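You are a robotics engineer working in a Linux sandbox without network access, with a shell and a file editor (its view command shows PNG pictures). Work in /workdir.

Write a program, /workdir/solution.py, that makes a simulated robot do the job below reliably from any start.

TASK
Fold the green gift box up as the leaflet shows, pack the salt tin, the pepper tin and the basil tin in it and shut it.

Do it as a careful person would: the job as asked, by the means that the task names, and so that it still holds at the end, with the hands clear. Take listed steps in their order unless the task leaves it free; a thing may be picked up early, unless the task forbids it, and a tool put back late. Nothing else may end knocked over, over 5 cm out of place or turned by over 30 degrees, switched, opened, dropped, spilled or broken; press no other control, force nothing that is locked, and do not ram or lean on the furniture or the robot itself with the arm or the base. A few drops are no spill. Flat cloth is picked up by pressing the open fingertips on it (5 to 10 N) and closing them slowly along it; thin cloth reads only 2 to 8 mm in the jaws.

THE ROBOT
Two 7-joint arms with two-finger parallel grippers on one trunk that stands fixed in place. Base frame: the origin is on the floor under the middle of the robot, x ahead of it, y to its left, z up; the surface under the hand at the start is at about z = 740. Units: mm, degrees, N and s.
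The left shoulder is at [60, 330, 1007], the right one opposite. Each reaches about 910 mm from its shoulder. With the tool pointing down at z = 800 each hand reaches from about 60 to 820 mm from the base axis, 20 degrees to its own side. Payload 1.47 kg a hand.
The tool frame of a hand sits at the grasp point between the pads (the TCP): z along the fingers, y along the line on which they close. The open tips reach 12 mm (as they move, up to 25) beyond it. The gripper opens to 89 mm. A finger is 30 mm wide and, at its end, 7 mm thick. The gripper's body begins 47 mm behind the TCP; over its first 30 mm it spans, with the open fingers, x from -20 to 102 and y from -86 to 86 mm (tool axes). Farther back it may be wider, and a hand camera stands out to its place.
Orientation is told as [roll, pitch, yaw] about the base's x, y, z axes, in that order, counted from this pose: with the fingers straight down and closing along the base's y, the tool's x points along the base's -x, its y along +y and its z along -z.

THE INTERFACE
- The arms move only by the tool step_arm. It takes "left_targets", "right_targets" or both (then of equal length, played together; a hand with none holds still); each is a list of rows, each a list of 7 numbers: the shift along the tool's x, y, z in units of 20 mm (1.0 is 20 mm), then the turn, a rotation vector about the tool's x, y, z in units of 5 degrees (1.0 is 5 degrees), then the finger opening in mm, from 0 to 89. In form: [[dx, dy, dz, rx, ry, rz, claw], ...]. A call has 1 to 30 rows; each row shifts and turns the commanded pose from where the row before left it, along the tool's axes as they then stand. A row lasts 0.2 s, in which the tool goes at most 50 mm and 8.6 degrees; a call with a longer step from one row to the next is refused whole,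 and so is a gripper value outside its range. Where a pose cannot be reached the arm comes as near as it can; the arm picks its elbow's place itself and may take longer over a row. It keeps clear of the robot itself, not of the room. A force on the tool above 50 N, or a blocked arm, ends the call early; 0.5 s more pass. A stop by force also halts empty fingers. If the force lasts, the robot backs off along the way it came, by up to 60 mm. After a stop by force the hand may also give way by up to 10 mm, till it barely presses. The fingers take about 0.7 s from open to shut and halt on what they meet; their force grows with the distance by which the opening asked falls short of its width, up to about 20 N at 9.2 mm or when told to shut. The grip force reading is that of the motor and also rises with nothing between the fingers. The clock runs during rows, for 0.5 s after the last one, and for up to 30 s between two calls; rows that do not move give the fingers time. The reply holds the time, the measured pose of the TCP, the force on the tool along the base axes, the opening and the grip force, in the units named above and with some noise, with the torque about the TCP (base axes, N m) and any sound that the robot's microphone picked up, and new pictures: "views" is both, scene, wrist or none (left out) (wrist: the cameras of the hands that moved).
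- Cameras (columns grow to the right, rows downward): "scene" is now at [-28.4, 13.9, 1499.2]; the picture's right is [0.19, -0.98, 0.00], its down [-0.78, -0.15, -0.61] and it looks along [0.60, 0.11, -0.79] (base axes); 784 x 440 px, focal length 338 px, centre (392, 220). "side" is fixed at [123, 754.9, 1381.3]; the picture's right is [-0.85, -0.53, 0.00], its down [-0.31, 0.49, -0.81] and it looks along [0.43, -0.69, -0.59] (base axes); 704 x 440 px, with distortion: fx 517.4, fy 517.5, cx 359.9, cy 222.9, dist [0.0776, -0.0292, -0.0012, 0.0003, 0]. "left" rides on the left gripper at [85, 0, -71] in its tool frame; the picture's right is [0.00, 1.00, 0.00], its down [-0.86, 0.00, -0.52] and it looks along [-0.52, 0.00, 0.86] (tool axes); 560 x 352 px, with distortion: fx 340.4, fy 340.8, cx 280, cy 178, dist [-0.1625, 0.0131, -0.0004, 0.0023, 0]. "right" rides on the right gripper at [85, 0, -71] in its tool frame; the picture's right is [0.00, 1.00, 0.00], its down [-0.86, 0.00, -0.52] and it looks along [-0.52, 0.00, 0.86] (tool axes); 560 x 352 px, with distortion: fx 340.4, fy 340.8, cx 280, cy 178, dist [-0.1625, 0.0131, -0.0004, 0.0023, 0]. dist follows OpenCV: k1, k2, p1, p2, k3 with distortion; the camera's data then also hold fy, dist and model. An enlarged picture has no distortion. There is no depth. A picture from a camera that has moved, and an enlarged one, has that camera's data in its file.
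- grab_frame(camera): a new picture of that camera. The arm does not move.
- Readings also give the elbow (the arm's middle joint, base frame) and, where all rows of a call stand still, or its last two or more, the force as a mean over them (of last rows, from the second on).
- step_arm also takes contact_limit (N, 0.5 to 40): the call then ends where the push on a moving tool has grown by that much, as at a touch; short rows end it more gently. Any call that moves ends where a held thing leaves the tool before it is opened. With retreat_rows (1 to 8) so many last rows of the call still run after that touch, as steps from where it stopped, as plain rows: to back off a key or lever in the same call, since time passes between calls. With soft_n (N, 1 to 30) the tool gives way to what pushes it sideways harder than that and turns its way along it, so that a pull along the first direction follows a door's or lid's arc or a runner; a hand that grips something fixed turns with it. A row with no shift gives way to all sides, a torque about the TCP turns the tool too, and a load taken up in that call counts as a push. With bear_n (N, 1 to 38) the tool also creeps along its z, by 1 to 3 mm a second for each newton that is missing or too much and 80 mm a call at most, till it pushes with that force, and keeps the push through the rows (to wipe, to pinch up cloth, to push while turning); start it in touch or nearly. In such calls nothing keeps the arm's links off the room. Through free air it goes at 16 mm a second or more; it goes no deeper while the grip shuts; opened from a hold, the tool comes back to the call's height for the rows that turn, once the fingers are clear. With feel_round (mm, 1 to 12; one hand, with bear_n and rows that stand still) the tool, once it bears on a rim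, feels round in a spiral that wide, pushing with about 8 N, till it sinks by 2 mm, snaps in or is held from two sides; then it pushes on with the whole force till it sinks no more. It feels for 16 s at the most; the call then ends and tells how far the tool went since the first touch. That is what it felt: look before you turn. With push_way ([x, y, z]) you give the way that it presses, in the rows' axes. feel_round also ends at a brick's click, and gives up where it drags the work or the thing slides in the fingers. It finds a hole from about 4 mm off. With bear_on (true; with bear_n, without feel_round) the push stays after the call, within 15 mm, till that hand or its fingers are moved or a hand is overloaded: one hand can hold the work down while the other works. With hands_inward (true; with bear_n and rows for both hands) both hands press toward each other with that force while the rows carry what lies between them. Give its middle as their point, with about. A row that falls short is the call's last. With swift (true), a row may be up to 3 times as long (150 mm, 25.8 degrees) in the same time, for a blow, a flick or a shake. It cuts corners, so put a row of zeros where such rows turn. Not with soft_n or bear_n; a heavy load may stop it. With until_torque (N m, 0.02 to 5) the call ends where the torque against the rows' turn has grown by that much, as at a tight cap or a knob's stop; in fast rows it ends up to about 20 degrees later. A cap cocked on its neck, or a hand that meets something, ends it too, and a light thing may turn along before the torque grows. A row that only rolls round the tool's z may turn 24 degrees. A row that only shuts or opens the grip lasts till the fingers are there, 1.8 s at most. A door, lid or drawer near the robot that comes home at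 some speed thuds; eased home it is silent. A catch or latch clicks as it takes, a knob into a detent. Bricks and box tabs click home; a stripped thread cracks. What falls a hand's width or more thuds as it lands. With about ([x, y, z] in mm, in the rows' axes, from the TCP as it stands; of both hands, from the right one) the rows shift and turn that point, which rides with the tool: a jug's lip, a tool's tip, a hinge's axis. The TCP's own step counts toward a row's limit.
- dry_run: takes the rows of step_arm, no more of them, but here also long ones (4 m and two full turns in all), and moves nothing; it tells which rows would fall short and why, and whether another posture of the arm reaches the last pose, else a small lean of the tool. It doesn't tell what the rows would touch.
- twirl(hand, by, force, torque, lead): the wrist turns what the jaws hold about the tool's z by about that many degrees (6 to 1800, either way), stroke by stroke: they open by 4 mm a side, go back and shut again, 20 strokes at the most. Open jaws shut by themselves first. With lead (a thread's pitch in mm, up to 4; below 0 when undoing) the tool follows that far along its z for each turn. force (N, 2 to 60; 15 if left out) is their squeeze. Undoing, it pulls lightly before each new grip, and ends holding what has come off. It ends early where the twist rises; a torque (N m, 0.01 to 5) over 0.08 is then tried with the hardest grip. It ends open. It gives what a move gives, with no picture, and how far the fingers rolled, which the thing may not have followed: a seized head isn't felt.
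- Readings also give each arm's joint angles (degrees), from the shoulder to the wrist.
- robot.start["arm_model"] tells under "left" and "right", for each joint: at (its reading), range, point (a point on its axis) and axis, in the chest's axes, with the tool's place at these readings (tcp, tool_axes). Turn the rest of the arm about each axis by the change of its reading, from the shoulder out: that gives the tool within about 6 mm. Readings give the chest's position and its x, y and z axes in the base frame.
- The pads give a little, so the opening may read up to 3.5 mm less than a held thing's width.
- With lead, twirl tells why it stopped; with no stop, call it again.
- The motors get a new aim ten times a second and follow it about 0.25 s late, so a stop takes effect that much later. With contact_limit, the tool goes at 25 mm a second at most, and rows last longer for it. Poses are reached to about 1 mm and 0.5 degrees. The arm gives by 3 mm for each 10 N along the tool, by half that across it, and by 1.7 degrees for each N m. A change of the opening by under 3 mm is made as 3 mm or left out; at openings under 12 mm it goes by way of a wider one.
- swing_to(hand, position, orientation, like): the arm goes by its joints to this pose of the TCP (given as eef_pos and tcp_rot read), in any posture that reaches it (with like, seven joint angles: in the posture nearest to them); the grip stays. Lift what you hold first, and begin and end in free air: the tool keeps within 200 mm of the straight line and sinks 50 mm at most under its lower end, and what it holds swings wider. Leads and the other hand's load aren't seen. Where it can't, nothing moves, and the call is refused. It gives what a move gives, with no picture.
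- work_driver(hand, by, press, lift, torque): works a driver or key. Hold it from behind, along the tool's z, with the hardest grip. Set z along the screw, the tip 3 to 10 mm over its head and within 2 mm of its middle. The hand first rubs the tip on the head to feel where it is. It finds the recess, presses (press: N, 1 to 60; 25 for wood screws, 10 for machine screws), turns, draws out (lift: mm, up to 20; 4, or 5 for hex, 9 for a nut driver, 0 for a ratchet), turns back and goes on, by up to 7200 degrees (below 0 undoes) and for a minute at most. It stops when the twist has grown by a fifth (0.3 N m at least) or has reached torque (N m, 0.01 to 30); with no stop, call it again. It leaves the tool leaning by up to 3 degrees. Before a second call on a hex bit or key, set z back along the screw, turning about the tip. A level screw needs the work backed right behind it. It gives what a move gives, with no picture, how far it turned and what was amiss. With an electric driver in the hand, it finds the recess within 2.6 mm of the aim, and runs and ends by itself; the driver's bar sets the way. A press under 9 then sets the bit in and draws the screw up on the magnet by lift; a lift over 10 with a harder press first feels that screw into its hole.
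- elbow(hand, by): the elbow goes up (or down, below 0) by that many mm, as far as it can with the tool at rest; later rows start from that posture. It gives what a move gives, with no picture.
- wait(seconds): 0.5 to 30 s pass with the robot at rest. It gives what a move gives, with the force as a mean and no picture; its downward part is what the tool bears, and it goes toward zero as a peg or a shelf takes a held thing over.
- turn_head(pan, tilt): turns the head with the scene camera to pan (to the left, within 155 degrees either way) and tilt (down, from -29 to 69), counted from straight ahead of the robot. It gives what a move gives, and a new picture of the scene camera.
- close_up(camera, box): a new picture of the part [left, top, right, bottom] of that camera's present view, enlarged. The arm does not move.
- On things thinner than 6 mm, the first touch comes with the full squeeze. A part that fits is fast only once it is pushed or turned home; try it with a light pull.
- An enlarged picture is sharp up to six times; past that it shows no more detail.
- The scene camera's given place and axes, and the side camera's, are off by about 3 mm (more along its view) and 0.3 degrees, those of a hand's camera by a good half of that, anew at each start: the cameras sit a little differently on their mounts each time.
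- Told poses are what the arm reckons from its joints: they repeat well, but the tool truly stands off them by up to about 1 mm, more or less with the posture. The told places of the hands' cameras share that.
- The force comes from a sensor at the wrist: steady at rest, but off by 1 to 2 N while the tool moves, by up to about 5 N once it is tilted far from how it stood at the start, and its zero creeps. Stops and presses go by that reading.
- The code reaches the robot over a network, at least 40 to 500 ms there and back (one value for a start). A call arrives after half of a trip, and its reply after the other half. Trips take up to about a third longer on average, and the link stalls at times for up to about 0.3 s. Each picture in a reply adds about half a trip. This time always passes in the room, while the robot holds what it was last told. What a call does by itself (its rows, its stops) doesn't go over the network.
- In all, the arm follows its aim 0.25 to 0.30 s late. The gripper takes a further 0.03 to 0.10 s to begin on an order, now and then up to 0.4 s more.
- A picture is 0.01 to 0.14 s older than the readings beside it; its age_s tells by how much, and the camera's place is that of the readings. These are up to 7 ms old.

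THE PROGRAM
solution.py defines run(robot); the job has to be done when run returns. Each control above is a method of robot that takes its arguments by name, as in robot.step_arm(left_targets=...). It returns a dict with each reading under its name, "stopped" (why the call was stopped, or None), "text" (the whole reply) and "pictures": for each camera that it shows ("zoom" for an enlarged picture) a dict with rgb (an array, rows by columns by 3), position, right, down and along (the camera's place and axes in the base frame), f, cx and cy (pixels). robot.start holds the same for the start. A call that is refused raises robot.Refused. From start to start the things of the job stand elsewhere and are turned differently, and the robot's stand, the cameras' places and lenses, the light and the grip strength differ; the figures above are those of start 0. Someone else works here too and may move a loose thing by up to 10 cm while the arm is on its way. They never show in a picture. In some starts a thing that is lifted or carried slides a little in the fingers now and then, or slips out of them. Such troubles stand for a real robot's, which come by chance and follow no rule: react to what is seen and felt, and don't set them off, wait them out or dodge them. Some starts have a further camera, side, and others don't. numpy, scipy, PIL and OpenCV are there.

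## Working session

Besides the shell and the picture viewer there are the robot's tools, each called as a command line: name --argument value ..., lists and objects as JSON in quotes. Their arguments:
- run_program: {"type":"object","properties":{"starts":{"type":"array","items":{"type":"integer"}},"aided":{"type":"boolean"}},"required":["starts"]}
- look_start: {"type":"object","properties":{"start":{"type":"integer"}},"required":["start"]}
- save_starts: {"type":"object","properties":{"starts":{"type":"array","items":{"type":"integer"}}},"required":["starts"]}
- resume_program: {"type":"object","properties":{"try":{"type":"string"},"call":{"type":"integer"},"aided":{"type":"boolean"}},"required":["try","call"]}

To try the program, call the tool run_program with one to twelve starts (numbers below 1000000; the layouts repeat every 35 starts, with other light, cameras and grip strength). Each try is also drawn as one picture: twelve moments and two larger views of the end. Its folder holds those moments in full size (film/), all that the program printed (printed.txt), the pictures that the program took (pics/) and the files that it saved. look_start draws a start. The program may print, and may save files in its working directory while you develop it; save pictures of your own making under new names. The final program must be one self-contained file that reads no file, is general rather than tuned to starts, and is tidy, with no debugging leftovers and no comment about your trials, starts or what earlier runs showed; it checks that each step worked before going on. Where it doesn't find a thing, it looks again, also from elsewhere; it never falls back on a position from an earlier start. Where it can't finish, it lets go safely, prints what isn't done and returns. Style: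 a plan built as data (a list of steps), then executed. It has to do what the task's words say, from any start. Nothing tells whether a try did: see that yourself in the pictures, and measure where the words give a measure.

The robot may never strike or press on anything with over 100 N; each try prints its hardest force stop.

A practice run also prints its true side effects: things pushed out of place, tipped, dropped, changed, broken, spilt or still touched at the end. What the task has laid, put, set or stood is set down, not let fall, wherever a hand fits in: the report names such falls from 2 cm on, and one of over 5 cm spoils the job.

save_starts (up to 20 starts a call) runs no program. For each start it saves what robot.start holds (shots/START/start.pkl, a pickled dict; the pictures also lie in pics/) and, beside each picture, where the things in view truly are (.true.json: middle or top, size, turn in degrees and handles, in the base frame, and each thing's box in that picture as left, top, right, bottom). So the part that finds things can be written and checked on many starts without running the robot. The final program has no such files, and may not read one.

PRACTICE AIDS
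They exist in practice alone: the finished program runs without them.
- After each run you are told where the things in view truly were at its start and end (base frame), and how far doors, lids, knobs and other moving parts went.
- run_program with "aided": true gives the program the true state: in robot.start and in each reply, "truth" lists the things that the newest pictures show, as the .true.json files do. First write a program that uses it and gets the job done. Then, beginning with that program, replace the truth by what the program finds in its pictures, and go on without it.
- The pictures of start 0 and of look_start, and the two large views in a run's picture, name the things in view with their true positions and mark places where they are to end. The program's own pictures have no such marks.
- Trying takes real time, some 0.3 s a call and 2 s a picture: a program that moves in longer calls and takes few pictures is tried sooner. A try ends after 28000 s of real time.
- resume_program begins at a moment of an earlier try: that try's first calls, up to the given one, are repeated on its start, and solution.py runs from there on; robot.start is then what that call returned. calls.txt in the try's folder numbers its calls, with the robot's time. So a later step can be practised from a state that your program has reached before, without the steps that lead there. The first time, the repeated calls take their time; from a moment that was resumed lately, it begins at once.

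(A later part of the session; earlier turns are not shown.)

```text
truly, parts that move: green gift box left front ear turns from 90 (shut) to 0 (open) degrees: -0 at the start, -27.9 to 144.3 on the way, 89.5 at the end; green gift box right front ear turns from 90 (shut) to 0 (open) degrees: -0 at the start, -27.9 to 147.5 on the way, 89.5 at the end; green gift box left wall top turns from 90 (shut) to 0 (open) degrees: 0 at the start, 0 to 92 on the way, 88.5 at the end; green gift box left inner wall turns from 90 (shut) to 0 (open) degrees: 0 at the start, 0 to 113.6 on the way, 90.9 at the end; green gift box front wall turns from 90 (shut) to 0 (open) degrees: 0 at the start, 0 to 147 on the way, 89.3 at the end; green gift box left outer wall turns from 90 (shut) to 0 (open) degrees: -0 at the start, -0 to 90.4 on the way, 89.6 at the end; green gift box right outer wall turns from 90 (shut) to 0 (open) degrees: -0 at the start, -0 to 90.4 on the way, 89.6 at the end; green gift box right wall top turns from 90 (shut) to 0 (open) degrees: 0 at the start, 0 to 91.7 on the way, 90.3 at the end
ok 457

start 43: the program ran to its end; ended at 945 s after 457 calls; force stops 0; side effects: none; picture: runs/077_start43/film.png
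truly, at the start (base frame, mm): green gift box middle [535.0, -75.0, 741.0], turned -46.0 degrees; salt tin middle [524.0, 284.0, 749.0], turned 92.0 degrees; green gift box inside top [538.0, -73.0, 743.0], turned -46.0 degrees; pepper tin middle [538.0, -284.0, 749.0], turned 19.0 degrees; basil tin middle [726.0, -303.0, 749.0], turned 56.0 degrees; green gift box front wall middle [473.0, -134.0, 741.0], turned to 0.0 degrees (shut 90.0, open 0.0); green gift box right front ear middle [549.0, -212.0, 741.0], turned to -0.0 degrees (shut 90.0, open 0.0); green gift box left inner wall middle [404.0, 62.0, 741.0], turned to 0.0 degrees (shut 90.0, open 0.0); green gift box left front ear middle [399.0, -55.0, 741.0], turned to -0.0 degrees (shut 90.0, open 0.0); green gift box left wall top middle [428.0, 37.0, 741.0], turned to 0.0 degrees (shut 90.0, open 0.0); green gift box left outer wall middle [452.0, 12.0, 741.0], turned to -0.0 degrees (shut 90.0, open 0.0); green gift box left back ear middle [521.0, 61.0, 741.0], turned to 0.0 degrees (shut 90.0, open 0.0); green gift box right outer wall middle [618.0, -162.0, 741.0], turned to -0.0 degrees (shut 90.0, open 0.0); green gift box right wall top middle [642.0, -187.0, 741.0], turned to 0.0 degrees (shut 90.0, open 0.0); green gift box right inner wall middle [665.0, -212.0, 741.0], turned to 0.0 degrees (shut 90.0, open 0.0); green gift box left lid wing middle [589.0, 114.0, 741.0], turned to 0.0 degrees (shut 90.0, open 0.0)
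truly, at the end (base frame, mm): green gift box middle [478.0, 1.0, 741.0], turned -91.0 degrees; salt tin middle [483.0, 43.0, 752.0], turned -3.0 degrees; green gift box inside top [482.0, 0.0, 743.0], turned -91.0 degrees; pepper tin middle [483.0, -41.0, 752.0], turned 0.0 degrees; basil tin middle [481.0, 1.0, 752.0], turned 179.0 degrees; green gift box left wall top middle [480.0, 86.0, 805.0], turned to 90.1 degrees (shut 90.0, open 0.0); green gift box right wall top middle [476.0, -85.0, 805.0], turned to 90.3 degrees (shut 90.0, open 0.0); green gift box left outer wall middle [480.0, 89.0, 773.0], turned to 89.6 degrees (shut 90.0, open 0.0); green gift box right outer wall middle [476.0, -88.0, 773.0], turned to 89.6 degrees (shut 90.0, open 0.0); green gift box left front ear middle [450.0, 86.0, 772.0], turned to 89.5 degrees (shut 90.0, open 0.0); green gift box right front ear middle [445.0, -84.0, 772.0], turned to 89.5 degrees (shut 90.0, open 0.0); green gift box left lid wing middle [481.0, 78.0, 780.0], turned to 89.0 degrees (shut 90.0, open 0.0); green gift box right lid wing middle [477.0, -76.0, 780.0], turned to 90.6 degrees (shut 90.0, open 0.0); green gift box left inner wall middle [480.0, 82.0, 774.0], turned to 89.2 degrees (shut 90.0, open 0.0); green gift box right inner wall middle [476.0, -81.0, 774.0], turned to 89.1 degrees (shut 90.0, open 0.0); green gift box right back ear middle [505.0, -85.0, 771.0], turned to 89.5 degrees (shut 90.0, open 0.0)
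truly, parts that move: green gift box front wall turns from 90 (shut) to 0 (open) degrees: 0 at the start, 0 to 149.6 on the way, 89.3 at the end; green gift box right front ear turns from 90 (shut) to 0 (open) degrees: -0 at the start, -39.2 to 146 on the way, 89.5 at the end; green gift box left inner wall turns from 90 (shut) to 0 (open) degrees: 0 at the start, 0 to 110.6 on the way, 89.2 at the end; green gift box left front ear turns from 90 (shut) to 0 (open) degrees: -0 at the start, -39.2 to 146 on the way, 89.5 at the end; green gift box left wall top turns from 90 (shut) to 0 (open) degrees: 0 at the start, 0 to 92.1 on the way, 90.1 at the end; green gift box left outer wall turns from 90 (shut) to 0 (open) degrees: -0 at the start, -0 to 90.4 on the way, 89.6 at the end; green gift box left back ear turns from 90 (shut) to 0 (open) degrees: 0 at the start, -1.4 to 150.3 on the way, 89.5 at the end; green gift box right outer wall turns from 90 (shut) to 0 (open) degrees: -0 at the start, -0 to 90.4 on the way, 89.6 at the end
ok 457

start 44: the program ran to its end; ended at 1042 s after 457 calls; force stops 0; side effects: none; picture: runs/077_start44/film.png
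truly, at the start (base frame, mm): green gift box middle [534.0, -63.0, 741.0], turned -93.0 degrees; salt tin middle [572.0, 237.0, 749.0], turned 156.0 degrees; green gift box inside top [538.0, -63.0, 743.0], turned -93.0 degrees; pepper tin middle [464.0, -324.0, 749.0], turned 143.0 degrees; basil tin middle [544.0, -438.0, 749.0], turned 162.0 degrees; green gift box right front ear middle [444.0, -167.0, 741.0], turned to -0.0 degrees (shut 90.0, open 0.0); green gift box right inner wall middle [525.0, -251.0, 741.0], turned to 0.0 degrees (shut 90.0, open 0.0); green gift box right wall top middle [526.0, -217.0, 741.0], turned to 0.0 degrees (shut 90.0, open 0.0); green gift box left front ear middle [455.0, 50.0, 741.0], turned to -0.0 degrees (shut 90.0, open 0.0); green gift box right outer wall middle [528.0, -182.0, 741.0], turned to -0.0 degrees (shut 90.0, open 0.0); green gift box front wall middle [449.0, -58.0, 741.0], turned to 0.0 degrees (shut 90.0, open 0.0); green gift box left wall top middle [541.0, 92.0, 741.0], turned to 0.0 degrees (shut 90.0, open 0.0); green gift box left outer wall middle [539.0, 57.0, 741.0], turned to -0.0 degrees (shut 90.0, open 0.0); green gift box left inner wall middle [543.0, 126.0, 741.0], turned to 0.0 degrees (shut 90.0, open 0.0); green gift box right back ear middle [612.0, -175.0, 741.0], turned to 0.0 degrees (shut 90.0, open 0.0); green gift box left back ear middle [623.0, 42.0, 741.0], turned to 0.0 degrees (shut 90.0, open 0.0)
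truly, at the end (base frame, mm): green gift box middle [483.0, -47.0, 741.0], turned -90.0 degrees; salt tin middle [488.0, 0.0, 752.0], turned 179.0 degrees; green gift box inside top [487.0, -47.0, 743.0], turned -90.0 degrees; pepper tin middle [490.0, -85.0, 752.0], turned -178.0 degrees; basil tin middle [488.0, -44.0, 752.0], turned -179.0 degrees; green gift box right wall top middle [483.0, -132.0, 805.0], turned to 90.0 degrees (shut 90.0, open 0.0); green gift box right outer wall middle [483.0, -135.0, 773.0], turned to 89.6 degrees (shut 90.0, open 0.0); green gift box right front ear middle [452.0, -132.0, 772.0], turned to 89.5 degrees (shut 90.0, open 0.0); green gift box right lid wing middle [484.0, -123.0, 779.0], turned to 90.8 degrees (shut 90.0, open 0.0); green gift box right inner wall middle [483.0, -128.0, 774.0], turned to 89.3 degrees (shut 90.0, open 0.0); green gift box right back ear middle [512.0, -132.0, 771.0], turned to 89.5 degrees (shut 90.0, open 0.0); green gift box lid middle [483.0, -47.0, 802.0], turned to 91.5 degrees (shut 90.0, open 0.0); green gift box left wall top middle [483.0, 38.0, 805.0], turned to 87.1 degrees (shut 90.0, open 0.0); green gift box front wall middle [429.0, -47.0, 773.0], turned to 89.3 degrees (shut 90.0, open 0.0); green gift box tuck flap middle [432.0, -47.0, 772.0], turned to 88.1 degrees (shut 90.0, open 0.0); green gift box left outer wall middle [483.0, 42.0, 773.0], turned to 89.6 degrees (shut 90.0, open 0.0)
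truly, parts that move: green gift box right front ear turns from 90 (shut) to 0 (open) degrees: -0 at the start, -32.4 to 150.6 on the way, 89.5 at the end; green gift box right inner wall turns from 90 (shut) to 0 (open) degrees: 0 at the start, -0.1 to 114.6 on the way, 89.3 at the end; green gift box right wall top turns from 90 (shut) to 0 (open) degrees: 0 at the start, -0.1 to 91.4 on the way, 90 at the end; green gift box left front ear turns from 90 (shut) to 0 (open) degrees: -0 at the start, -32.4 to 144.9 on the way, 89.5 at the end; green gift box right outer wall turns from 90 (shut) to 0 (open) degrees: -0 at the start, -0 to 90.4 on the way, 89.6 at the end; green gift box front wall turns from 90 (shut) to 0 (open) degrees: 0 at the start, 0 to 148.1 on the way, 89.3 at the end; green gift box left wall top turns from 90 (shut) to 0 (open) degrees: 0 at the start, 0 to 90.9 on the way, 87.1 at the end; green gift box left outer wall turns from 90 (shut) to 0 (open) degrees: -0 at the start, -0 to 90.4 on the way, 89.6 at the end
ok 457

start 45: the program ran to its end; ended at 1151 s after 543 calls; force stops 0; side effects: none; picture: runs/077_start45/film.png
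truly, at the start (base frame, mm): green gift box middle [628.0, 2.0, 741.0], turned 54.0 degrees; salt tin middle [501.0, 272.0, 749.0], turned -4.0 degrees; green gift box inside top [625.0, 4.0, 743.0], turned 54.0 degrees; pepper tin middle [535.0, -314.0, 749.0], turned 77.0 degrees; basil tin middle [739.0, -298.0, 749.0], turned 158.0 degrees; green gift box right lid wing middle [551.0, 183.0, 741.0], turned to 0.0 degrees (shut 90.0, open 0.0); green gift box tuck flap middle [427.0, 149.0, 741.0], turned to -0.0 degrees (shut 90.0, open 0.0); green gift box lid middle [491.0, 102.0, 741.0], turned to -0.0 degrees (shut 90.0, open 0.0); green gift box right back ear middle [625.0, 139.0, 741.0], turned to 0.0 degrees (shut 90.0, open 0.0); green gift box back wall middle [559.0, 52.0, 741.0], turned to -0.0 degrees (shut 90.0, open 0.0); green gift box left lid wing middle [432.0, 21.0, 741.0], turned to 0.0 degrees (shut 90.0, open 0.0); green gift box left inner wall middle [516.0, -151.0, 741.0], turned to 0.0 degrees (shut 90.0, open 0.0); green gift box left wall top middle [536.0, -123.0, 741.0], turned to 0.0 degrees (shut 90.0, open 0.0); green gift box right outer wall middle [699.0, 98.0, 741.0], turned to -0.0 degrees (shut 90.0, open 0.0); green gift box left back ear middle [496.0, -36.0, 741.0], turned to 0.0 degrees (shut 90.0, open 0.0); green gift box right wall top middle [720.0, 127.0, 741.0], turned to 0.0 degrees (shut 90.0, open 0.0)
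truly, at the end (base frame, mm): green gift box middle [481.0, -25.0, 741.0], turned -94.0 degrees; salt tin middle [483.0, 18.0, 752.0], turned -3.0 degrees; green gift box inside top [485.0, -25.0, 743.0], turned -94.0 degrees; pepper tin middle [487.0, -67.0, 752.0], turned 179.0 degrees; basil tin middle [484.0, -24.0, 752.0], turned 178.0 degrees; green gift box right lid wing middle [473.0, -102.0, 817.0], turned to 89.3 degrees (shut 90.0, open 0.0); green gift box right wall top middle [476.0, -110.0, 805.0], turned to 89.6 degrees (shut 90.0, open 0.0); green gift box right outer wall middle [476.0, -113.0, 773.0], turned to 89.6 degrees (shut 90.0, open 0.0); green gift box right front ear middle [446.0, -108.0, 771.0], turned to 89.5 degrees (shut 90.0, open 0.0); green gift box right inner wall middle [476.0, -106.0, 774.0], turned to 89.7 degrees (shut 90.0, open 0.0); green gift box left lid wing middle [483.0, 52.0, 817.0], turned to 89.6 degrees (shut 90.0, open 0.0); green gift box left wall top middle [487.0, 60.0, 804.0], turned to 90.8 degrees (shut 90.0, open 0.0); green gift box tuck flap middle [423.0, -21.0, 860.0], turned to 51.4 degrees (shut 90.0, open 0.0); green gift box lid middle [492.0, -26.0, 836.0], turned to 52.0 degrees (shut 90.0, open 0.0); green gift box left front ear middle [457.0, 62.0, 771.0], turned to 89.5 degrees (shut 90.0, open 0.0); green gift box left outer wall middle [487.0, 63.0, 773.0], turned to 89.6 degrees (shut 90.0, open 0.0)
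truly, parts that move: green gift box right lid wing turns from 90 (shut) to 0 (open) degrees: 0 at the start, -2.9 to 150.4 on the way, 89.3 at the end; green gift box tuck flap turns from 90 (shut) to 0 (open) degrees: -0 at the start, -1.3 to 115.1 on the way, 51.4 at the end; green gift box lid turns from 90 (shut) to 0 (open) degrees: -0 at the start, -22.6 to 86.1 on the way, 52 at the end; green gift box right back ear turns from 90 (shut) to 0 (open) degrees: 0 at the start, -1 to 152.4 on the way, 89.5 at the end; green gift box back wall turns from 90 (shut) to 0 (open) degrees: -0 at the start, -0 to 135 on the way, 91.2 at the end; green gift box left lid wing turns from 90 (shut) to 0 (open) degrees: 0 at the start, 0 to 150.9 on the way, 89.6 at the end; green gift box left inner wall turns from 90 (shut) to 0 (open) degrees: 0 at the start, 0 to 112.7 on the way, 88.5 at the end; green gift box left wall top turns from 90 (shut) to 0 (open) degrees: 0 at the start, 0 to 92 on the way, 90.8 at the end
Trouble in 'shut the lid': a pose is out of reach
Trouble in 'shut the lid': a pose is out of reach
Trouble in 'shut the lid': a pose is out of reach
Not done: 19 shut the lid

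start 46: the program ran to its end; ended at 1123 s after 511 calls; force stops 0; side effects: none; picture: runs/077_start46/film.png
truly, at the start (base frame, mm): green gift box middle [468.0, 97.0, 741.0], turned -53.0 degrees; salt tin middle [381.0, 329.0, 749.0], turned -8.0 degrees; green gift box inside top [471.0, 99.0, 743.0], turned -53.0 degrees; pepper tin middle [424.0, -156.0, 749.0], turned 138.0 degrees; basil tin middle [457.0, -289.0, 749.0], turned 93.0 degrees; green gift box left back ear middle [469.0, 234.0, 741.0], turned to 0.0 degrees (shut 90.0, open 0.0); green gift box back wall middle [536.0, 148.0, 741.0], turned to -0.0 degrees (shut 90.0, open 0.0); green gift box left outer wall middle [395.0, 193.0, 741.0], turned to -0.0 degrees (shut 90.0, open 0.0); green gift box left wall top middle [374.0, 220.0, 741.0], turned to 0.0 degrees (shut 90.0, open 0.0); green gift box left lid wing middle [543.0, 279.0, 741.0], turned to 0.0 degrees (shut 90.0, open 0.0); green gift box lid middle [603.0, 199.0, 741.0], turned to -0.0 degrees (shut 90.0, open 0.0); green gift box left inner wall middle [354.0, 248.0, 741.0], turned to 0.0 degrees (shut 90.0, open 0.0); green gift box right inner wall middle [581.0, -54.0, 741.0], turned to 0.0 degrees (shut 90.0, open 0.0); green gift box left front ear middle [335.0, 133.0, 741.0], turned to -0.0 degrees (shut 90.0, open 0.0); green gift box front wall middle [399.0, 46.0, 741.0], turned to 0.0 degrees (shut 90.0, open 0.0); green gift box right front ear middle [466.0, -41.0, 741.0], turned to -0.0 degrees (shut 90.0, open 0.0)
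truly, at the end (base frame, mm): green gift box middle [481.0, 22.0, 741.0], turned -91.0 degrees; salt tin middle [488.0, 68.0, 752.0], turned -1.0 degrees; green gift box inside top [485.0, 22.0, 743.0], turned -91.0 degrees; basil tin middle [484.0, 24.0, 752.0], turned 179.0 degrees; green gift box left wall top middle [482.0, 107.0, 805.0], turned to 87.8 degrees (shut 90.0, open 0.0); green gift box left outer wall middle [482.0, 111.0, 773.0], turned to 89.6 degrees (shut 90.0, open 0.0); green gift box left front ear middle [451.0, 108.0, 772.0], turned to 89.5 degrees (shut 90.0, open 0.0); green gift box left lid wing middle [483.0, 99.0, 780.0], turned to 89.0 degrees (shut 90.0, open 0.0); green gift box left inner wall middle [482.0, 104.0, 774.0], turned to 91.6 degrees (shut 90.0, open 0.0); green gift box left back ear middle [511.0, 107.0, 771.0], turned to 89.5 degrees (shut 90.0, open 0.0); green gift box right wall top middle [480.0, -63.0, 805.0], turned to 90.3 degrees (shut 90.0, open 0.0); green gift box right outer wall middle [480.0, -66.0, 773.0], turned to 89.6 degrees (shut 90.0, open 0.0); green gift box right front ear middle [449.0, -63.0, 772.0], turned to 89.5 degrees (shut 90.0, open 0.0); green gift box right lid wing middle [481.0, -54.0, 780.0], turned to 91.4 degrees (shut 90.0, open 0.0); green gift box right inner wall middle [480.0, -59.0, 774.0], turned to 89.0 degrees (shut 90.0, open 0.0); green gift box right back ear middle [510.0, -63.0, 771.0], turned to 89.5 degrees (shut 90.0, open 0.0)
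truly, parts that move: green gift box left back ear turns from 90 (shut) to 0 (open) degrees: 0 at the start, -0.1 to 151.8 on the way, 89.5 at the end; green gift box back wall turns from 90 (shut) to 0 (open) degrees: -0 at the start, -0 to 134.2 on the way, 91.1 at the end; green gift box left outer wall turns from 90 (shut) to 0 (open) degrees: -0 at the start, -0 to 90.4 on the way, 89.6 at the end; green gift box left wall top turns from 90 (shut) to 0 (open) degrees: 0 at the start, 0 to 91.1 on the way, 87.8 at the end; green gift box left lid wing turns from 90 (shut) to 0 (open) degrees: 0 at the start, 0 to 149.5 on the way, 89 at the end; green gift box lid turns from 90 (shut) to 0 (open) degrees: -0 at the start, -37 to 90.9 on the way, 90.9 at the end; green gift box left inner wall turns from 90 (shut) to 0 (open) degrees: 0 at the start, 0 to 114.9 on the way, 91.6 at the end; green gift box right inner wall turns from 90 (shut) to 0 (open) degrees: 0 at the start, 0 to 116.5 on the way, 89 at the end
Trouble in 'pack the pepper tin': the right hand has no proper hold
ok 511

start 47: the program ran to its end; ended at 1116 s after 517 calls; force stops 0; side effects: none; picture: runs/077_start47/film.png
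truly, at the start (base frame, mm): green gift box middle [561.0, 48.0, 741.0], turned -37.0 degrees; salt tin middle [457.0, 231.0, 749.0], turned -25.0 degrees; green gift box inside top [563.0, 52.0, 743.0], turned -37.0 degrees; pepper tin middle [722.0, -286.0, 749.0], turned 45.0 degrees; basil tin middle [455.0, -413.0, 749.0], turned -82.0 degrees; green gift box left outer wall middle [465.0, 120.0, 741.0], turned to -0.0 degrees (shut 90.0, open 0.0); green gift box left wall top middle [437.0, 141.0, 741.0], turned to 0.0 degrees (shut 90.0, open 0.0); green gift box left inner wall middle [409.0, 161.0, 741.0], turned to 0.0 degrees (shut 90.0, open 0.0); green gift box left front ear middle [424.0, 46.0, 741.0], turned to -0.0 degrees (shut 90.0, open 0.0); green gift box left back ear middle [524.0, 181.0, 741.0], turned to 0.0 degrees (shut 90.0, open 0.0); green gift box front wall middle [510.0, -20.0, 741.0], turned to 0.0 degrees (shut 90.0, open 0.0); green gift box back wall middle [612.0, 117.0, 741.0], turned to -0.0 degrees (shut 90.0, open 0.0); green gift box left lid wing middle [582.0, 244.0, 741.0], turned to 0.0 degrees (shut 90.0, open 0.0); green gift box lid middle [662.0, 185.0, 741.0], turned to -0.0 degrees (shut 90.0, open 0.0); green gift box right front ear middle [598.0, -84.0, 741.0], turned to -0.0 degrees (shut 90.0, open 0.0); green gift box right outer wall middle [657.0, -23.0, 741.0], turned to -0.0 degrees (shut 90.0, open 0.0)
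truly, at the end (base frame, mm): green gift box middle [465.0, -53.0, 741.0], turned -91.0 degrees; salt tin middle [455.0, -31.0, 752.0], turned 0.0 degrees; green gift box inside top [469.0, -53.0, 743.0], turned -91.0 degrees; pepper tin middle [455.0, -112.0, 752.0], turned 179.0 degrees; basil tin middle [453.0, -72.0, 752.0], turned -1.0 degrees; green gift box right wall top middle [463.0, -139.0, 805.0], turned to 90.3 degrees (shut 90.0, open 0.0); green gift box right lid wing middle [460.0, -130.0, 792.0], turned to 89.8 degrees (shut 90.0, open 0.0); green gift box right outer wall middle [463.0, -142.0, 773.0], turned to 89.6 degrees (shut 90.0, open 0.0); green gift box right front ear middle [433.0, -138.0, 772.0], turned to 89.5 degrees (shut 90.0, open 0.0); green gift box right inner wall middle [463.0, -135.0, 774.0], turned to 89.1 degrees (shut 90.0, open 0.0); green gift box right back ear middle [493.0, -139.0, 771.0], turned to 89.5 degrees (shut 90.0, open 0.0); green gift box lid middle [466.0, -53.0, 815.0], turned to 77.5 degrees (shut 90.0, open 0.0); green gift box tuck flap middle [414.0, -52.0, 797.0], turned to 99.9 degrees (shut 90.0, open 0.0); green gift box left wall top middle [467.0, 32.0, 804.0], turned to 93.3 degrees (shut 90.0, open 0.0); green gift box front wall middle [411.0, -52.0, 773.0], turned to 89.4 degrees (shut 90.0, open 0.0); green gift box back wall middle [518.0, -54.0, 773.0], turned to 91.1 degrees (shut 90.0, open 0.0)
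truly, parts that move: green gift box left outer wall turns from 90 (shut) to 0 (open) degrees: -0 at the start, -0 to 90.4 on the way, 89.6 at the end; green gift box left wall top turns from 90 (shut) to 0 (open) degrees: 0 at the start, 0 to 94.6 on the way, 93.3 at the end; green gift box left inner wall turns from 90 (shut) to 0 (open) degrees: 0 at the start, 0 to 111 on the way, 86 at the end; green gift box left front ear turns from 90 (shut) to 0 (open) degrees: -0 at the start, -42.3 to 148.9 on the way, 89.5 at the end; green gift box left back ear turns from 90 (shut) to 0 (open) degrees: 0 at the start, -1.4 to 149.3 on the way, 89.5 at the end; green gift box front wall turns from 90 (shut) to 0 (open) degrees: 0 at the start, 0 to 150.4 on the way, 89.4 at the end; green gift box back wall turns from 90 (shut) to 0 (open) degrees: -0 at the start, -0.1 to 135.9 on the way, 91.1 at the end; green gift box left lid wing turns from 90 (shut) to 0 (open) degrees: 0 at the start, 0 to 153.1 on the way, 90.5 at the end
Trouble in 'shut the lid': the right hand met something on its way
Trouble in 'shut the lid': the right hand met something on its way
Trouble in 'shut the lid': the right hand met something on its way
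Not done: 19 shut the lid

start 49: the program ran to its end; ended at 1081 s after 477 calls; force stops 0; side effects: none; picture: runs/077_start49/film.png
truly, at the start (base frame, mm): green gift box middle [569.0, 35.0, 741.0], turned -99.0 degrees; salt tin middle [443.0, 321.0, 749.0], turned 96.0 degrees; green gift box inside top [573.0, 34.0, 743.0], turned -99.0 degrees; pepper tin middle [631.0, -245.0, 749.0], turned 132.0 degrees; basil tin middle [789.0, -235.0, 749.0], turned -109.0 degrees; green gift box right inner wall middle [539.0, -152.0, 741.0], turned to 0.0 degrees (shut 90.0, open 0.0); green gift box right wall top middle [545.0, -118.0, 741.0], turned to 0.0 degrees (shut 90.0, open 0.0); green gift box right outer wall middle [550.0, -83.0, 741.0], turned to -0.0 degrees (shut 90.0, open 0.0); green gift box right front ear middle [469.0, -59.0, 741.0], turned to -0.0 degrees (shut 90.0, open 0.0); green gift box left front ear middle [504.0, 156.0, 741.0], turned to -0.0 degrees (shut 90.0, open 0.0); green gift box right back ear middle [635.0, -86.0, 741.0], turned to 0.0 degrees (shut 90.0, open 0.0); green gift box front wall middle [485.0, 49.0, 741.0], turned to 0.0 degrees (shut 90.0, open 0.0); green gift box left outer wall middle [589.0, 153.0, 741.0], turned to -0.0 degrees (shut 90.0, open 0.0); green gift box left wall top middle [594.0, 188.0, 741.0], turned to 0.0 degrees (shut 90.0, open 0.0); green gift box left inner wall middle [600.0, 222.0, 741.0], turned to 0.0 degrees (shut 90.0, open 0.0); green gift box right lid wing middle [721.0, -91.0, 741.0], turned to 0.0 degrees (shut 90.0, open 0.0)
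truly, at the end (base frame, mm): green gift box middle [477.0, 52.0, 741.0], turned -91.0 degrees; salt tin middle [479.0, 95.0, 752.0], turned -1.0 degrees; green gift box inside top [481.0, 52.0, 743.0], turned -91.0 degrees; pepper tin middle [484.0, 8.0, 752.0], turned 179.0 degrees; basil tin middle [482.0, 52.0, 752.0], turned 0.0 degrees; green gift box left wall top middle [478.0, 137.0, 805.0], turned to 89.2 degrees (shut 90.0, open 0.0); green gift box left outer wall middle [478.0, 141.0, 773.0], turned to 89.6 degrees (shut 90.0, open 0.0); green gift box left front ear middle [448.0, 138.0, 772.0], turned to 89.5 degrees (shut 90.0, open 0.0); green gift box left lid wing middle [480.0, 129.0, 779.0], turned to 89.1 degrees (shut 90.0, open 0.0); green gift box left inner wall middle [478.0, 133.0, 774.0], turned to 90.1 degrees (shut 90.0, open 0.0); green gift box left back ear middle [508.0, 137.0, 771.0], turned to 89.5 degrees (shut 90.0, open 0.0); green gift box lid middle [478.0, 52.0, 802.0], turned to 91.5 degrees (shut 90.0, open 0.0); green gift box right wall top middle [476.0, -33.0, 805.0], turned to 90.3 degrees (shut 90.0, open 0.0); green gift box front wall middle [423.0, 53.0, 773.0], turned to 89.3 degrees (shut 90.0, open 0.0); green gift box tuck flap middle [426.0, 53.0, 772.0], turned to 88.1 degrees (shut 90.0, open 0.0); green gift box back wall middle [531.0, 51.0, 773.0], turned to 91.0 degrees (shut 90.0, open 0.0)
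truly, parts that move: green gift box right inner wall turns from 90 (shut) to 0 (open) degrees: 0 at the start, 0 to 118 on the way, 89 at the end; green gift box right wall top turns from 90 (shut) to 0 (open) degrees: 0 at the start, -0.1 to 91.9 on the way, 90.3 at the end; green gift box right outer wall turns from 90 (shut) to 0 (open) degrees: -0 at the start, -0 to 90.4 on the way, 89.6 at the end; green gift box right front ear turns from 90 (shut) to 0 (open) degrees: -0 at the start, -27.9 to 145.9 on the way, 89.5 at the end; green gift box left front ear turns from 90 (shut) to 0 (open) degrees: -0 at the start, -27.9 to 147.7 on the way, 89.5 at the end; green gift box right back ear turns from 90 (shut) to 0 (open) degrees: 0 at the start, -1.4 to 153.4 on the way, 89.5 at the end; green gift box front wall turns from 90 (shut) to 0 (open) degrees: 0 at the start, 0 to 146.7 on the way, 89.3 at the end; green gift box left outer wall turns from 90 (shut) to 0 (open) degrees: -0 at the start, -0 to 90.4 on the way, 89.6 at the end
Trouble in 'pack the pepper tin': the right hand has no proper hold
ok 477

start 52: the program ran to its end; ended at 1022 s after 505 calls; force stops 0; side effects: none; picture: runs/077_start52/film.png
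truly, at the start (base frame, mm): green gift box middle [495.0, 134.0, 741.0], turned -106.0 degrees; salt tin middle [329.0, 372.0, 749.0], turned -136.0 degrees; green gift box inside top [499.0, 133.0, 743.0], turned -106.0 degrees; pepper tin middle [633.0, -155.0, 749.0], turned -141.0 degrees; basil tin middle [359.0, -102.0, 749.0], turned 96.0 degrees; green gift box right inner wall middle [443.0, -47.0, 741.0], turned to 0.0 degrees (shut 90.0, open 0.0); green gift box right wall top middle [452.0, -15.0, 741.0], turned to 0.0 degrees (shut 90.0, open 0.0); green gift box left front ear middle [445.0, 262.0, 741.0], turned to -0.0 degrees (shut 90.0, open 0.0); green gift box right outer wall middle [462.0, 19.0, 741.0], turned to -0.0 degrees (shut 90.0, open 0.0); green gift box left wall top middle [538.0, 283.0, 741.0], turned to 0.0 degrees (shut 90.0, open 0.0); green gift box left outer wall middle [528.0, 250.0, 741.0], turned to -0.0 degrees (shut 90.0, open 0.0); green gift box left inner wall middle [548.0, 316.0, 741.0], turned to 0.0 degrees (shut 90.0, open 0.0); green gift box right back ear middle [546.0, 6.0, 741.0], turned to 0.0 degrees (shut 90.0, open 0.0); green gift box right front ear middle [384.0, 53.0, 741.0], turned to -0.0 degrees (shut 90.0, open 0.0); green gift box front wall middle [413.0, 158.0, 741.0], turned to 0.0 degrees (shut 90.0, open 0.0); green gift box right lid wing middle [630.0, -9.0, 741.0], turned to 0.0 degrees (shut 90.0, open 0.0)
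truly, at the end (base frame, mm): green gift box middle [491.0, 48.0, 741.0], turned -90.0 degrees; salt tin middle [492.0, 29.0, 752.0], turned -180.0 degrees; green gift box inside top [495.0, 48.0, 743.0], turned -90.0 degrees; pepper tin middle [490.0, -11.0, 752.0], turned 0.0 degrees; basil tin middle [455.0, -99.0, 749.0], turned -179.0 degrees; green gift box left lid wing middle [536.0, 125.0, 861.0], turned to 89.4 degrees (shut 90.0, open 0.0); green gift box left wall top middle [491.0, 133.0, 804.0], turned to 90.8 degrees (shut 90.0, open 0.0); green gift box left outer wall middle [491.0, 137.0, 773.0], turned to 89.6 degrees (shut 90.0, open 0.0); green gift box left front ear middle [461.0, 133.0, 772.0], turned to 89.5 degrees (shut 90.0, open 0.0); green gift box tuck flap middle [551.0, 48.0, 925.0], turned to 62.2 degrees (shut 90.0, open 0.0); green gift box left inner wall middle [491.0, 129.0, 773.0], turned to 88.5 degrees (shut 90.0, open 0.0); green gift box left back ear middle [521.0, 133.0, 771.0], turned to 89.5 degrees (shut 90.0, open 0.0); green gift box lid middle [558.0, 48.0, 855.0], turned to -15.7 degrees (shut 90.0, open 0.0); green gift box right lid wing middle [536.0, -29.0, 861.0], turned to 90.8 degrees (shut 90.0, open 0.0); green gift box right wall top middle [490.0, -37.0, 804.0], turned to 92.0 degrees (shut 90.0, open 0.0); green gift box front wall middle [437.0, 48.0, 773.0], turned to 90.2 degrees (shut 90.0, open 0.0)
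truly, parts that move: green gift box right inner wall turns from 90 (shut) to 0 (open) degrees: 0 at the start, 0 to 116.1 on the way, 87.4 at the end; green gift box right wall top turns from 90 (shut) to 0 (open) degrees: 0 at the start, 0 to 92.7 on the way, 92 at the end; green gift box left front ear turns from 90 (shut) to 0 (open) degrees: -0 at the start, -44.4 to 145.7 on the way, 89.5 at the end; green gift box right outer wall turns from 90 (shut) to 0 (open) degrees: -0 at the start, -0 to 90.4 on the way, 89.6 at the end; green gift box left wall top turns from 90 (shut) to 0 (open) degrees: 0 at the start, 0 to 93.9 on the way, 90.8 at the end; green gift box left outer wall turns from 90 (shut) to 0 (open) degrees: -0 at the start, -0 to 90.4 on the way, 89.6 at the end; green gift box left inner wall turns from 90 (shut) to 0 (open) degrees: 0 at the start, 0 to 111.2 on the way, 88.5 at the end; green gift box right back ear turns from 90 (shut) to 0 (open) degrees: 0 at the start, -1.1 to 154.1 on the way, 89.5 at the end
Trouble in 'pack the basil tin': the right hand has no proper hold
Trouble in 'pack the basil tin': the right hand met something on its way
Trouble in 'pack the basil tin': the right hand met something on its way
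Trouble in 'pack the basil tin': the right hand met something on its way
Not done: 18 pack the basil tin

start 53: the program ran to its end; ended at 1020 s after 490 calls; force stops 0; side effects: none; picture: runs/077_start53/film.png
truly, at the start (base frame, mm): green gift box middle [473.0, -99.0, 741.0], turned -79.0 degrees; salt tin middle [448.0, 224.0, 749.0], turned 63.0 degrees; green gift box inside top [477.0, -98.0, 743.0], turned -79.0 degrees; pepper tin middle [523.0, -402.0, 749.0], turned -147.0 degrees; basil tin middle [676.0, -296.0, 749.0], turned 156.0 degrees; green gift box right inner wall middle [508.0, -285.0, 741.0], turned to 0.0 degrees (shut 90.0, open 0.0); green gift box right front ear middle [410.0, -221.0, 741.0], turned to -0.0 degrees (shut 90.0, open 0.0); green gift box right wall top middle [502.0, -251.0, 741.0], turned to 0.0 degrees (shut 90.0, open 0.0); green gift box right outer wall middle [495.0, -217.0, 741.0], turned to -0.0 degrees (shut 90.0, open 0.0); green gift box left front ear middle [370.0, -8.0, 741.0], turned to -0.0 degrees (shut 90.0, open 0.0); green gift box left wall top middle [444.0, 53.0, 741.0], turned to 0.0 degrees (shut 90.0, open 0.0); green gift box left inner wall middle [438.0, 87.0, 741.0], turned to 0.0 degrees (shut 90.0, open 0.0); green gift box left outer wall middle [451.0, 19.0, 741.0], turned to -0.0 degrees (shut 90.0, open 0.0); green gift box left back ear middle [536.0, 24.0, 741.0], turned to 0.0 degrees (shut 90.0, open 0.0); green gift box front wall middle [389.0, -115.0, 741.0], turned to 0.0 degrees (shut 90.0, open 0.0); green gift box right back ear middle [576.0, -190.0, 741.0], turned to 0.0 degrees (shut 90.0, open 0.0)
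truly, at the end (base frame, mm): green gift box middle [478.0, -46.0, 741.0], turned -91.0 degrees; salt tin middle [475.0, 0.0, 752.0], turned -1.0 degrees; green gift box inside top [482.0, -46.0, 743.0], turned -91.0 degrees; basil tin middle [482.0, -44.0, 752.0], turned -180.0 degrees; green gift box right wall top middle [477.0, -131.0, 805.0], turned to 89.5 degrees (shut 90.0, open 0.0); green gift box right outer wall middle [477.0, -134.0, 773.0], turned to 89.6 degrees (shut 90.0, open 0.0); green gift box right front ear middle [447.0, -131.0, 772.0], turned to 89.5 degrees (shut 90.0, open 0.0); green gift box right lid wing middle [478.0, -123.0, 779.0], turned to 90.1 degrees (shut 90.0, open 0.0); green gift box right inner wall middle [477.0, -127.0, 774.0], turned to 89.8 degrees (shut 90.0, open 0.0); green gift box right back ear middle [507.0, -131.0, 771.0], turned to 89.5 degrees (shut 90.0, open 0.0); green gift box lid middle [478.0, -46.0, 802.0], turned to 91.3 degrees (shut 90.0, open 0.0); green gift box left wall top middle [479.0, 39.0, 805.0], turned to 89.1 degrees (shut 90.0, open 0.0); green gift box front wall middle [423.0, -45.0, 773.0], turned to 89.3 degrees (shut 90.0, open 0.0); green gift box tuck flap middle [427.0, -45.0, 772.0], turned to 88.3 degrees (shut 90.0, open 0.0); green gift box left outer wall middle [479.0, 43.0, 773.0], turned to 89.6 degrees (shut 90.0, open 0.0); green gift box left front ear middle [448.0, 40.0, 772.0], turned to 89.5 degrees (shut 90.0, open 0.0)
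truly, parts that move: green gift box right inner wall turns from 90 (shut) to 0 (open) degrees: 0 at the start, 0 to 119.8 on the way, 89.8 at the end; green gift box right front ear turns from 90 (shut) to 0 (open) degrees: -0 at the start, -34.4 to 145.5 on the way, 89.5 at the end; green gift box right wall top turns from 90 (shut) to 0 (open) degrees: 0 at the start, 0 to 91.3 on the way, 89.5 at the end; green gift box right outer wall turns from 90 (shut) to 0 (open) degrees: -0 at the start, -0 to 90.4 on the way, 89.6 at the end; green gift box left front ear turns from 90 (shut) to 0 (open) degrees: -0 at the start, -34.4 to 146.3 on the way, 89.5 at the end; green gift box left wall top turns from 90 (shut) to 0 (open) degrees: 0 at the start, 0 to 92.2 on the way, 89.1 at the end; green gift box left inner wall turns from 90 (shut) to 0 (open) degrees: 0 at the start, 0 to 113.5 on the way, 90.3 at the end; green gift box left outer wall turns from 90 (shut) to 0 (open) degrees: -0 at the start, -0 to 90.4 on the way, 89.6 at the end
Trouble in 'pack the basil tin': the right hand has no proper hold
ok 490

start 54: the program ran to its end; ended at 946 s after 458 calls; force stops 0; side effects: none; picture: runs/077_start54/film.png
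truly, at the start (base frame, mm): green gift box middle [571.0, -133.0, 741.0], turned 7.0 degrees; salt tin middle [523.0, 265.0, 749.0], turned -35.0 degrees; green gift box inside top [571.0, -129.0, 743.0], turned 7.0 degrees; pepper tin middle [410.0, -332.0, 749.0], turned 109.0 degrees; basil tin middle [684.0, -318.0, 749.0], turned 131.0 degrees; green gift box left front ear middle [474.0, -230.0, 741.0], turned to -0.0 degrees (shut 90.0, open 0.0); green gift box front wall middle [582.0, -217.0, 741.0], turned to 0.0 degrees (shut 90.0, open 0.0); green gift box left wall top middle [417.0, -153.0, 741.0], turned to 0.0 degrees (shut 90.0, open 0.0); green gift box left lid wing middle [450.0, 23.0, 741.0], turned to 0.0 degrees (shut 90.0, open 0.0); green gift box left outer wall middle [452.0, -148.0, 741.0], turned to -0.0 degrees (shut 90.0, open 0.0); green gift box left inner wall middle [384.0, -157.0, 741.0], turned to 0.0 degrees (shut 90.0, open 0.0); green gift box tuck flap middle [539.0, 115.0, 741.0], turned to -0.0 degrees (shut 90.0, open 0.0); green gift box left back ear middle [452.0, -63.0, 741.0], turned to 0.0 degrees (shut 90.0, open 0.0); green gift box lid middle [549.0, 35.0, 741.0], turned to -0.0 degrees (shut 90.0, open 0.0); green gift box back wall middle [560.0, -48.0, 741.0], turned to -0.0 degrees (shut 90.0, open 0.0); green gift box right front ear middle [690.0, -202.0, 741.0], turned to -0.0 degrees (shut 90.0, open 0.0)
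truly, at the end (base frame, mm): green gift box middle [477.0, -24.0, 741.0], turned -91.0 degrees; salt tin middle [484.0, 18.0, 752.0], turned 177.0 degrees; green gift box inside top [481.0, -24.0, 743.0], turned -91.0 degrees; pepper tin middle [482.0, -66.0, 752.0], turned 180.0 degrees; basil tin middle [482.0, -24.0, 752.0], turned 178.0 degrees; green gift box right wall top middle [475.0, -109.0, 804.0], turned to 91.1 degrees (shut 90.0, open 0.0); green gift box right outer wall middle [475.0, -113.0, 773.0], turned to 89.6 degrees (shut 90.0, open 0.0); green gift box right front ear middle [444.0, -108.0, 772.0], turned to 89.5 degrees (shut 90.0, open 0.0); green gift box right lid wing middle [476.0, -101.0, 779.0], turned to 89.5 degrees (shut 90.0, open 0.0); green gift box right inner wall middle [475.0, -105.0, 773.0], turned to 88.3 degrees (shut 90.0, open 0.0); green gift box right back ear middle [505.0, -110.0, 771.0], turned to 89.5 degrees (shut 90.0, open 0.0); green gift box left wall top middle [479.0, 61.0, 804.0], turned to 92.0 degrees (shut 90.0, open 0.0); green gift box left outer wall middle [479.0, 65.0, 773.0], turned to 89.6 degrees (shut 90.0, open 0.0); green gift box left front ear middle [448.0, 62.0, 772.0], turned to 89.5 degrees (shut 90.0, open 0.0); green gift box left lid wing middle [480.0, 53.0, 779.0], turned to 89.3 degrees (shut 90.0, open 0.0); green gift box left inner wall middle [479.0, 57.0, 773.0], turned to 87.3 degrees (shut 90.0, open 0.0)
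truly, parts that move: green gift box left front ear turns from 90 (shut) to 0 (open) degrees: -0 at the start, -33.8 to 146.8 on the way, 89.5 at the end; green gift box front wall turns from 90 (shut) to 0 (open) degrees: 0 at the start, 0 to 148.4 on the way, 89.3 at the end; green gift box left wall top turns from 90 (shut) to 0 (open) degrees: 0 at the start, 0 to 93.1 on the way, 92 at the end; green gift box left lid wing turns from 90 (shut) to 0 (open) degrees: 0 at the start, 0 to 150.7 on the way, 89.3 at the end; green gift box left outer wall turns from 90 (shut) to 0 (open) degrees: -0 at the start, -0 to 90.4 on the way, 89.6 at the end; green gift box left inner wall turns from 90 (shut) to 0 (open) degrees: 0 at the start, 0 to 118.1 on the way, 87.3 at the end; green gift box tuck flap turns from 90 (shut) to 0 (open) degrees: -0 at the start, -1.4 to 114.1 on the way, 88.1 at the end; green gift box left back ear turns from 90 (shut) to 0 (open) degrees: 0 at the start, -1.2 to 147.2 on the way, 89.5 at the end
ok 458
```

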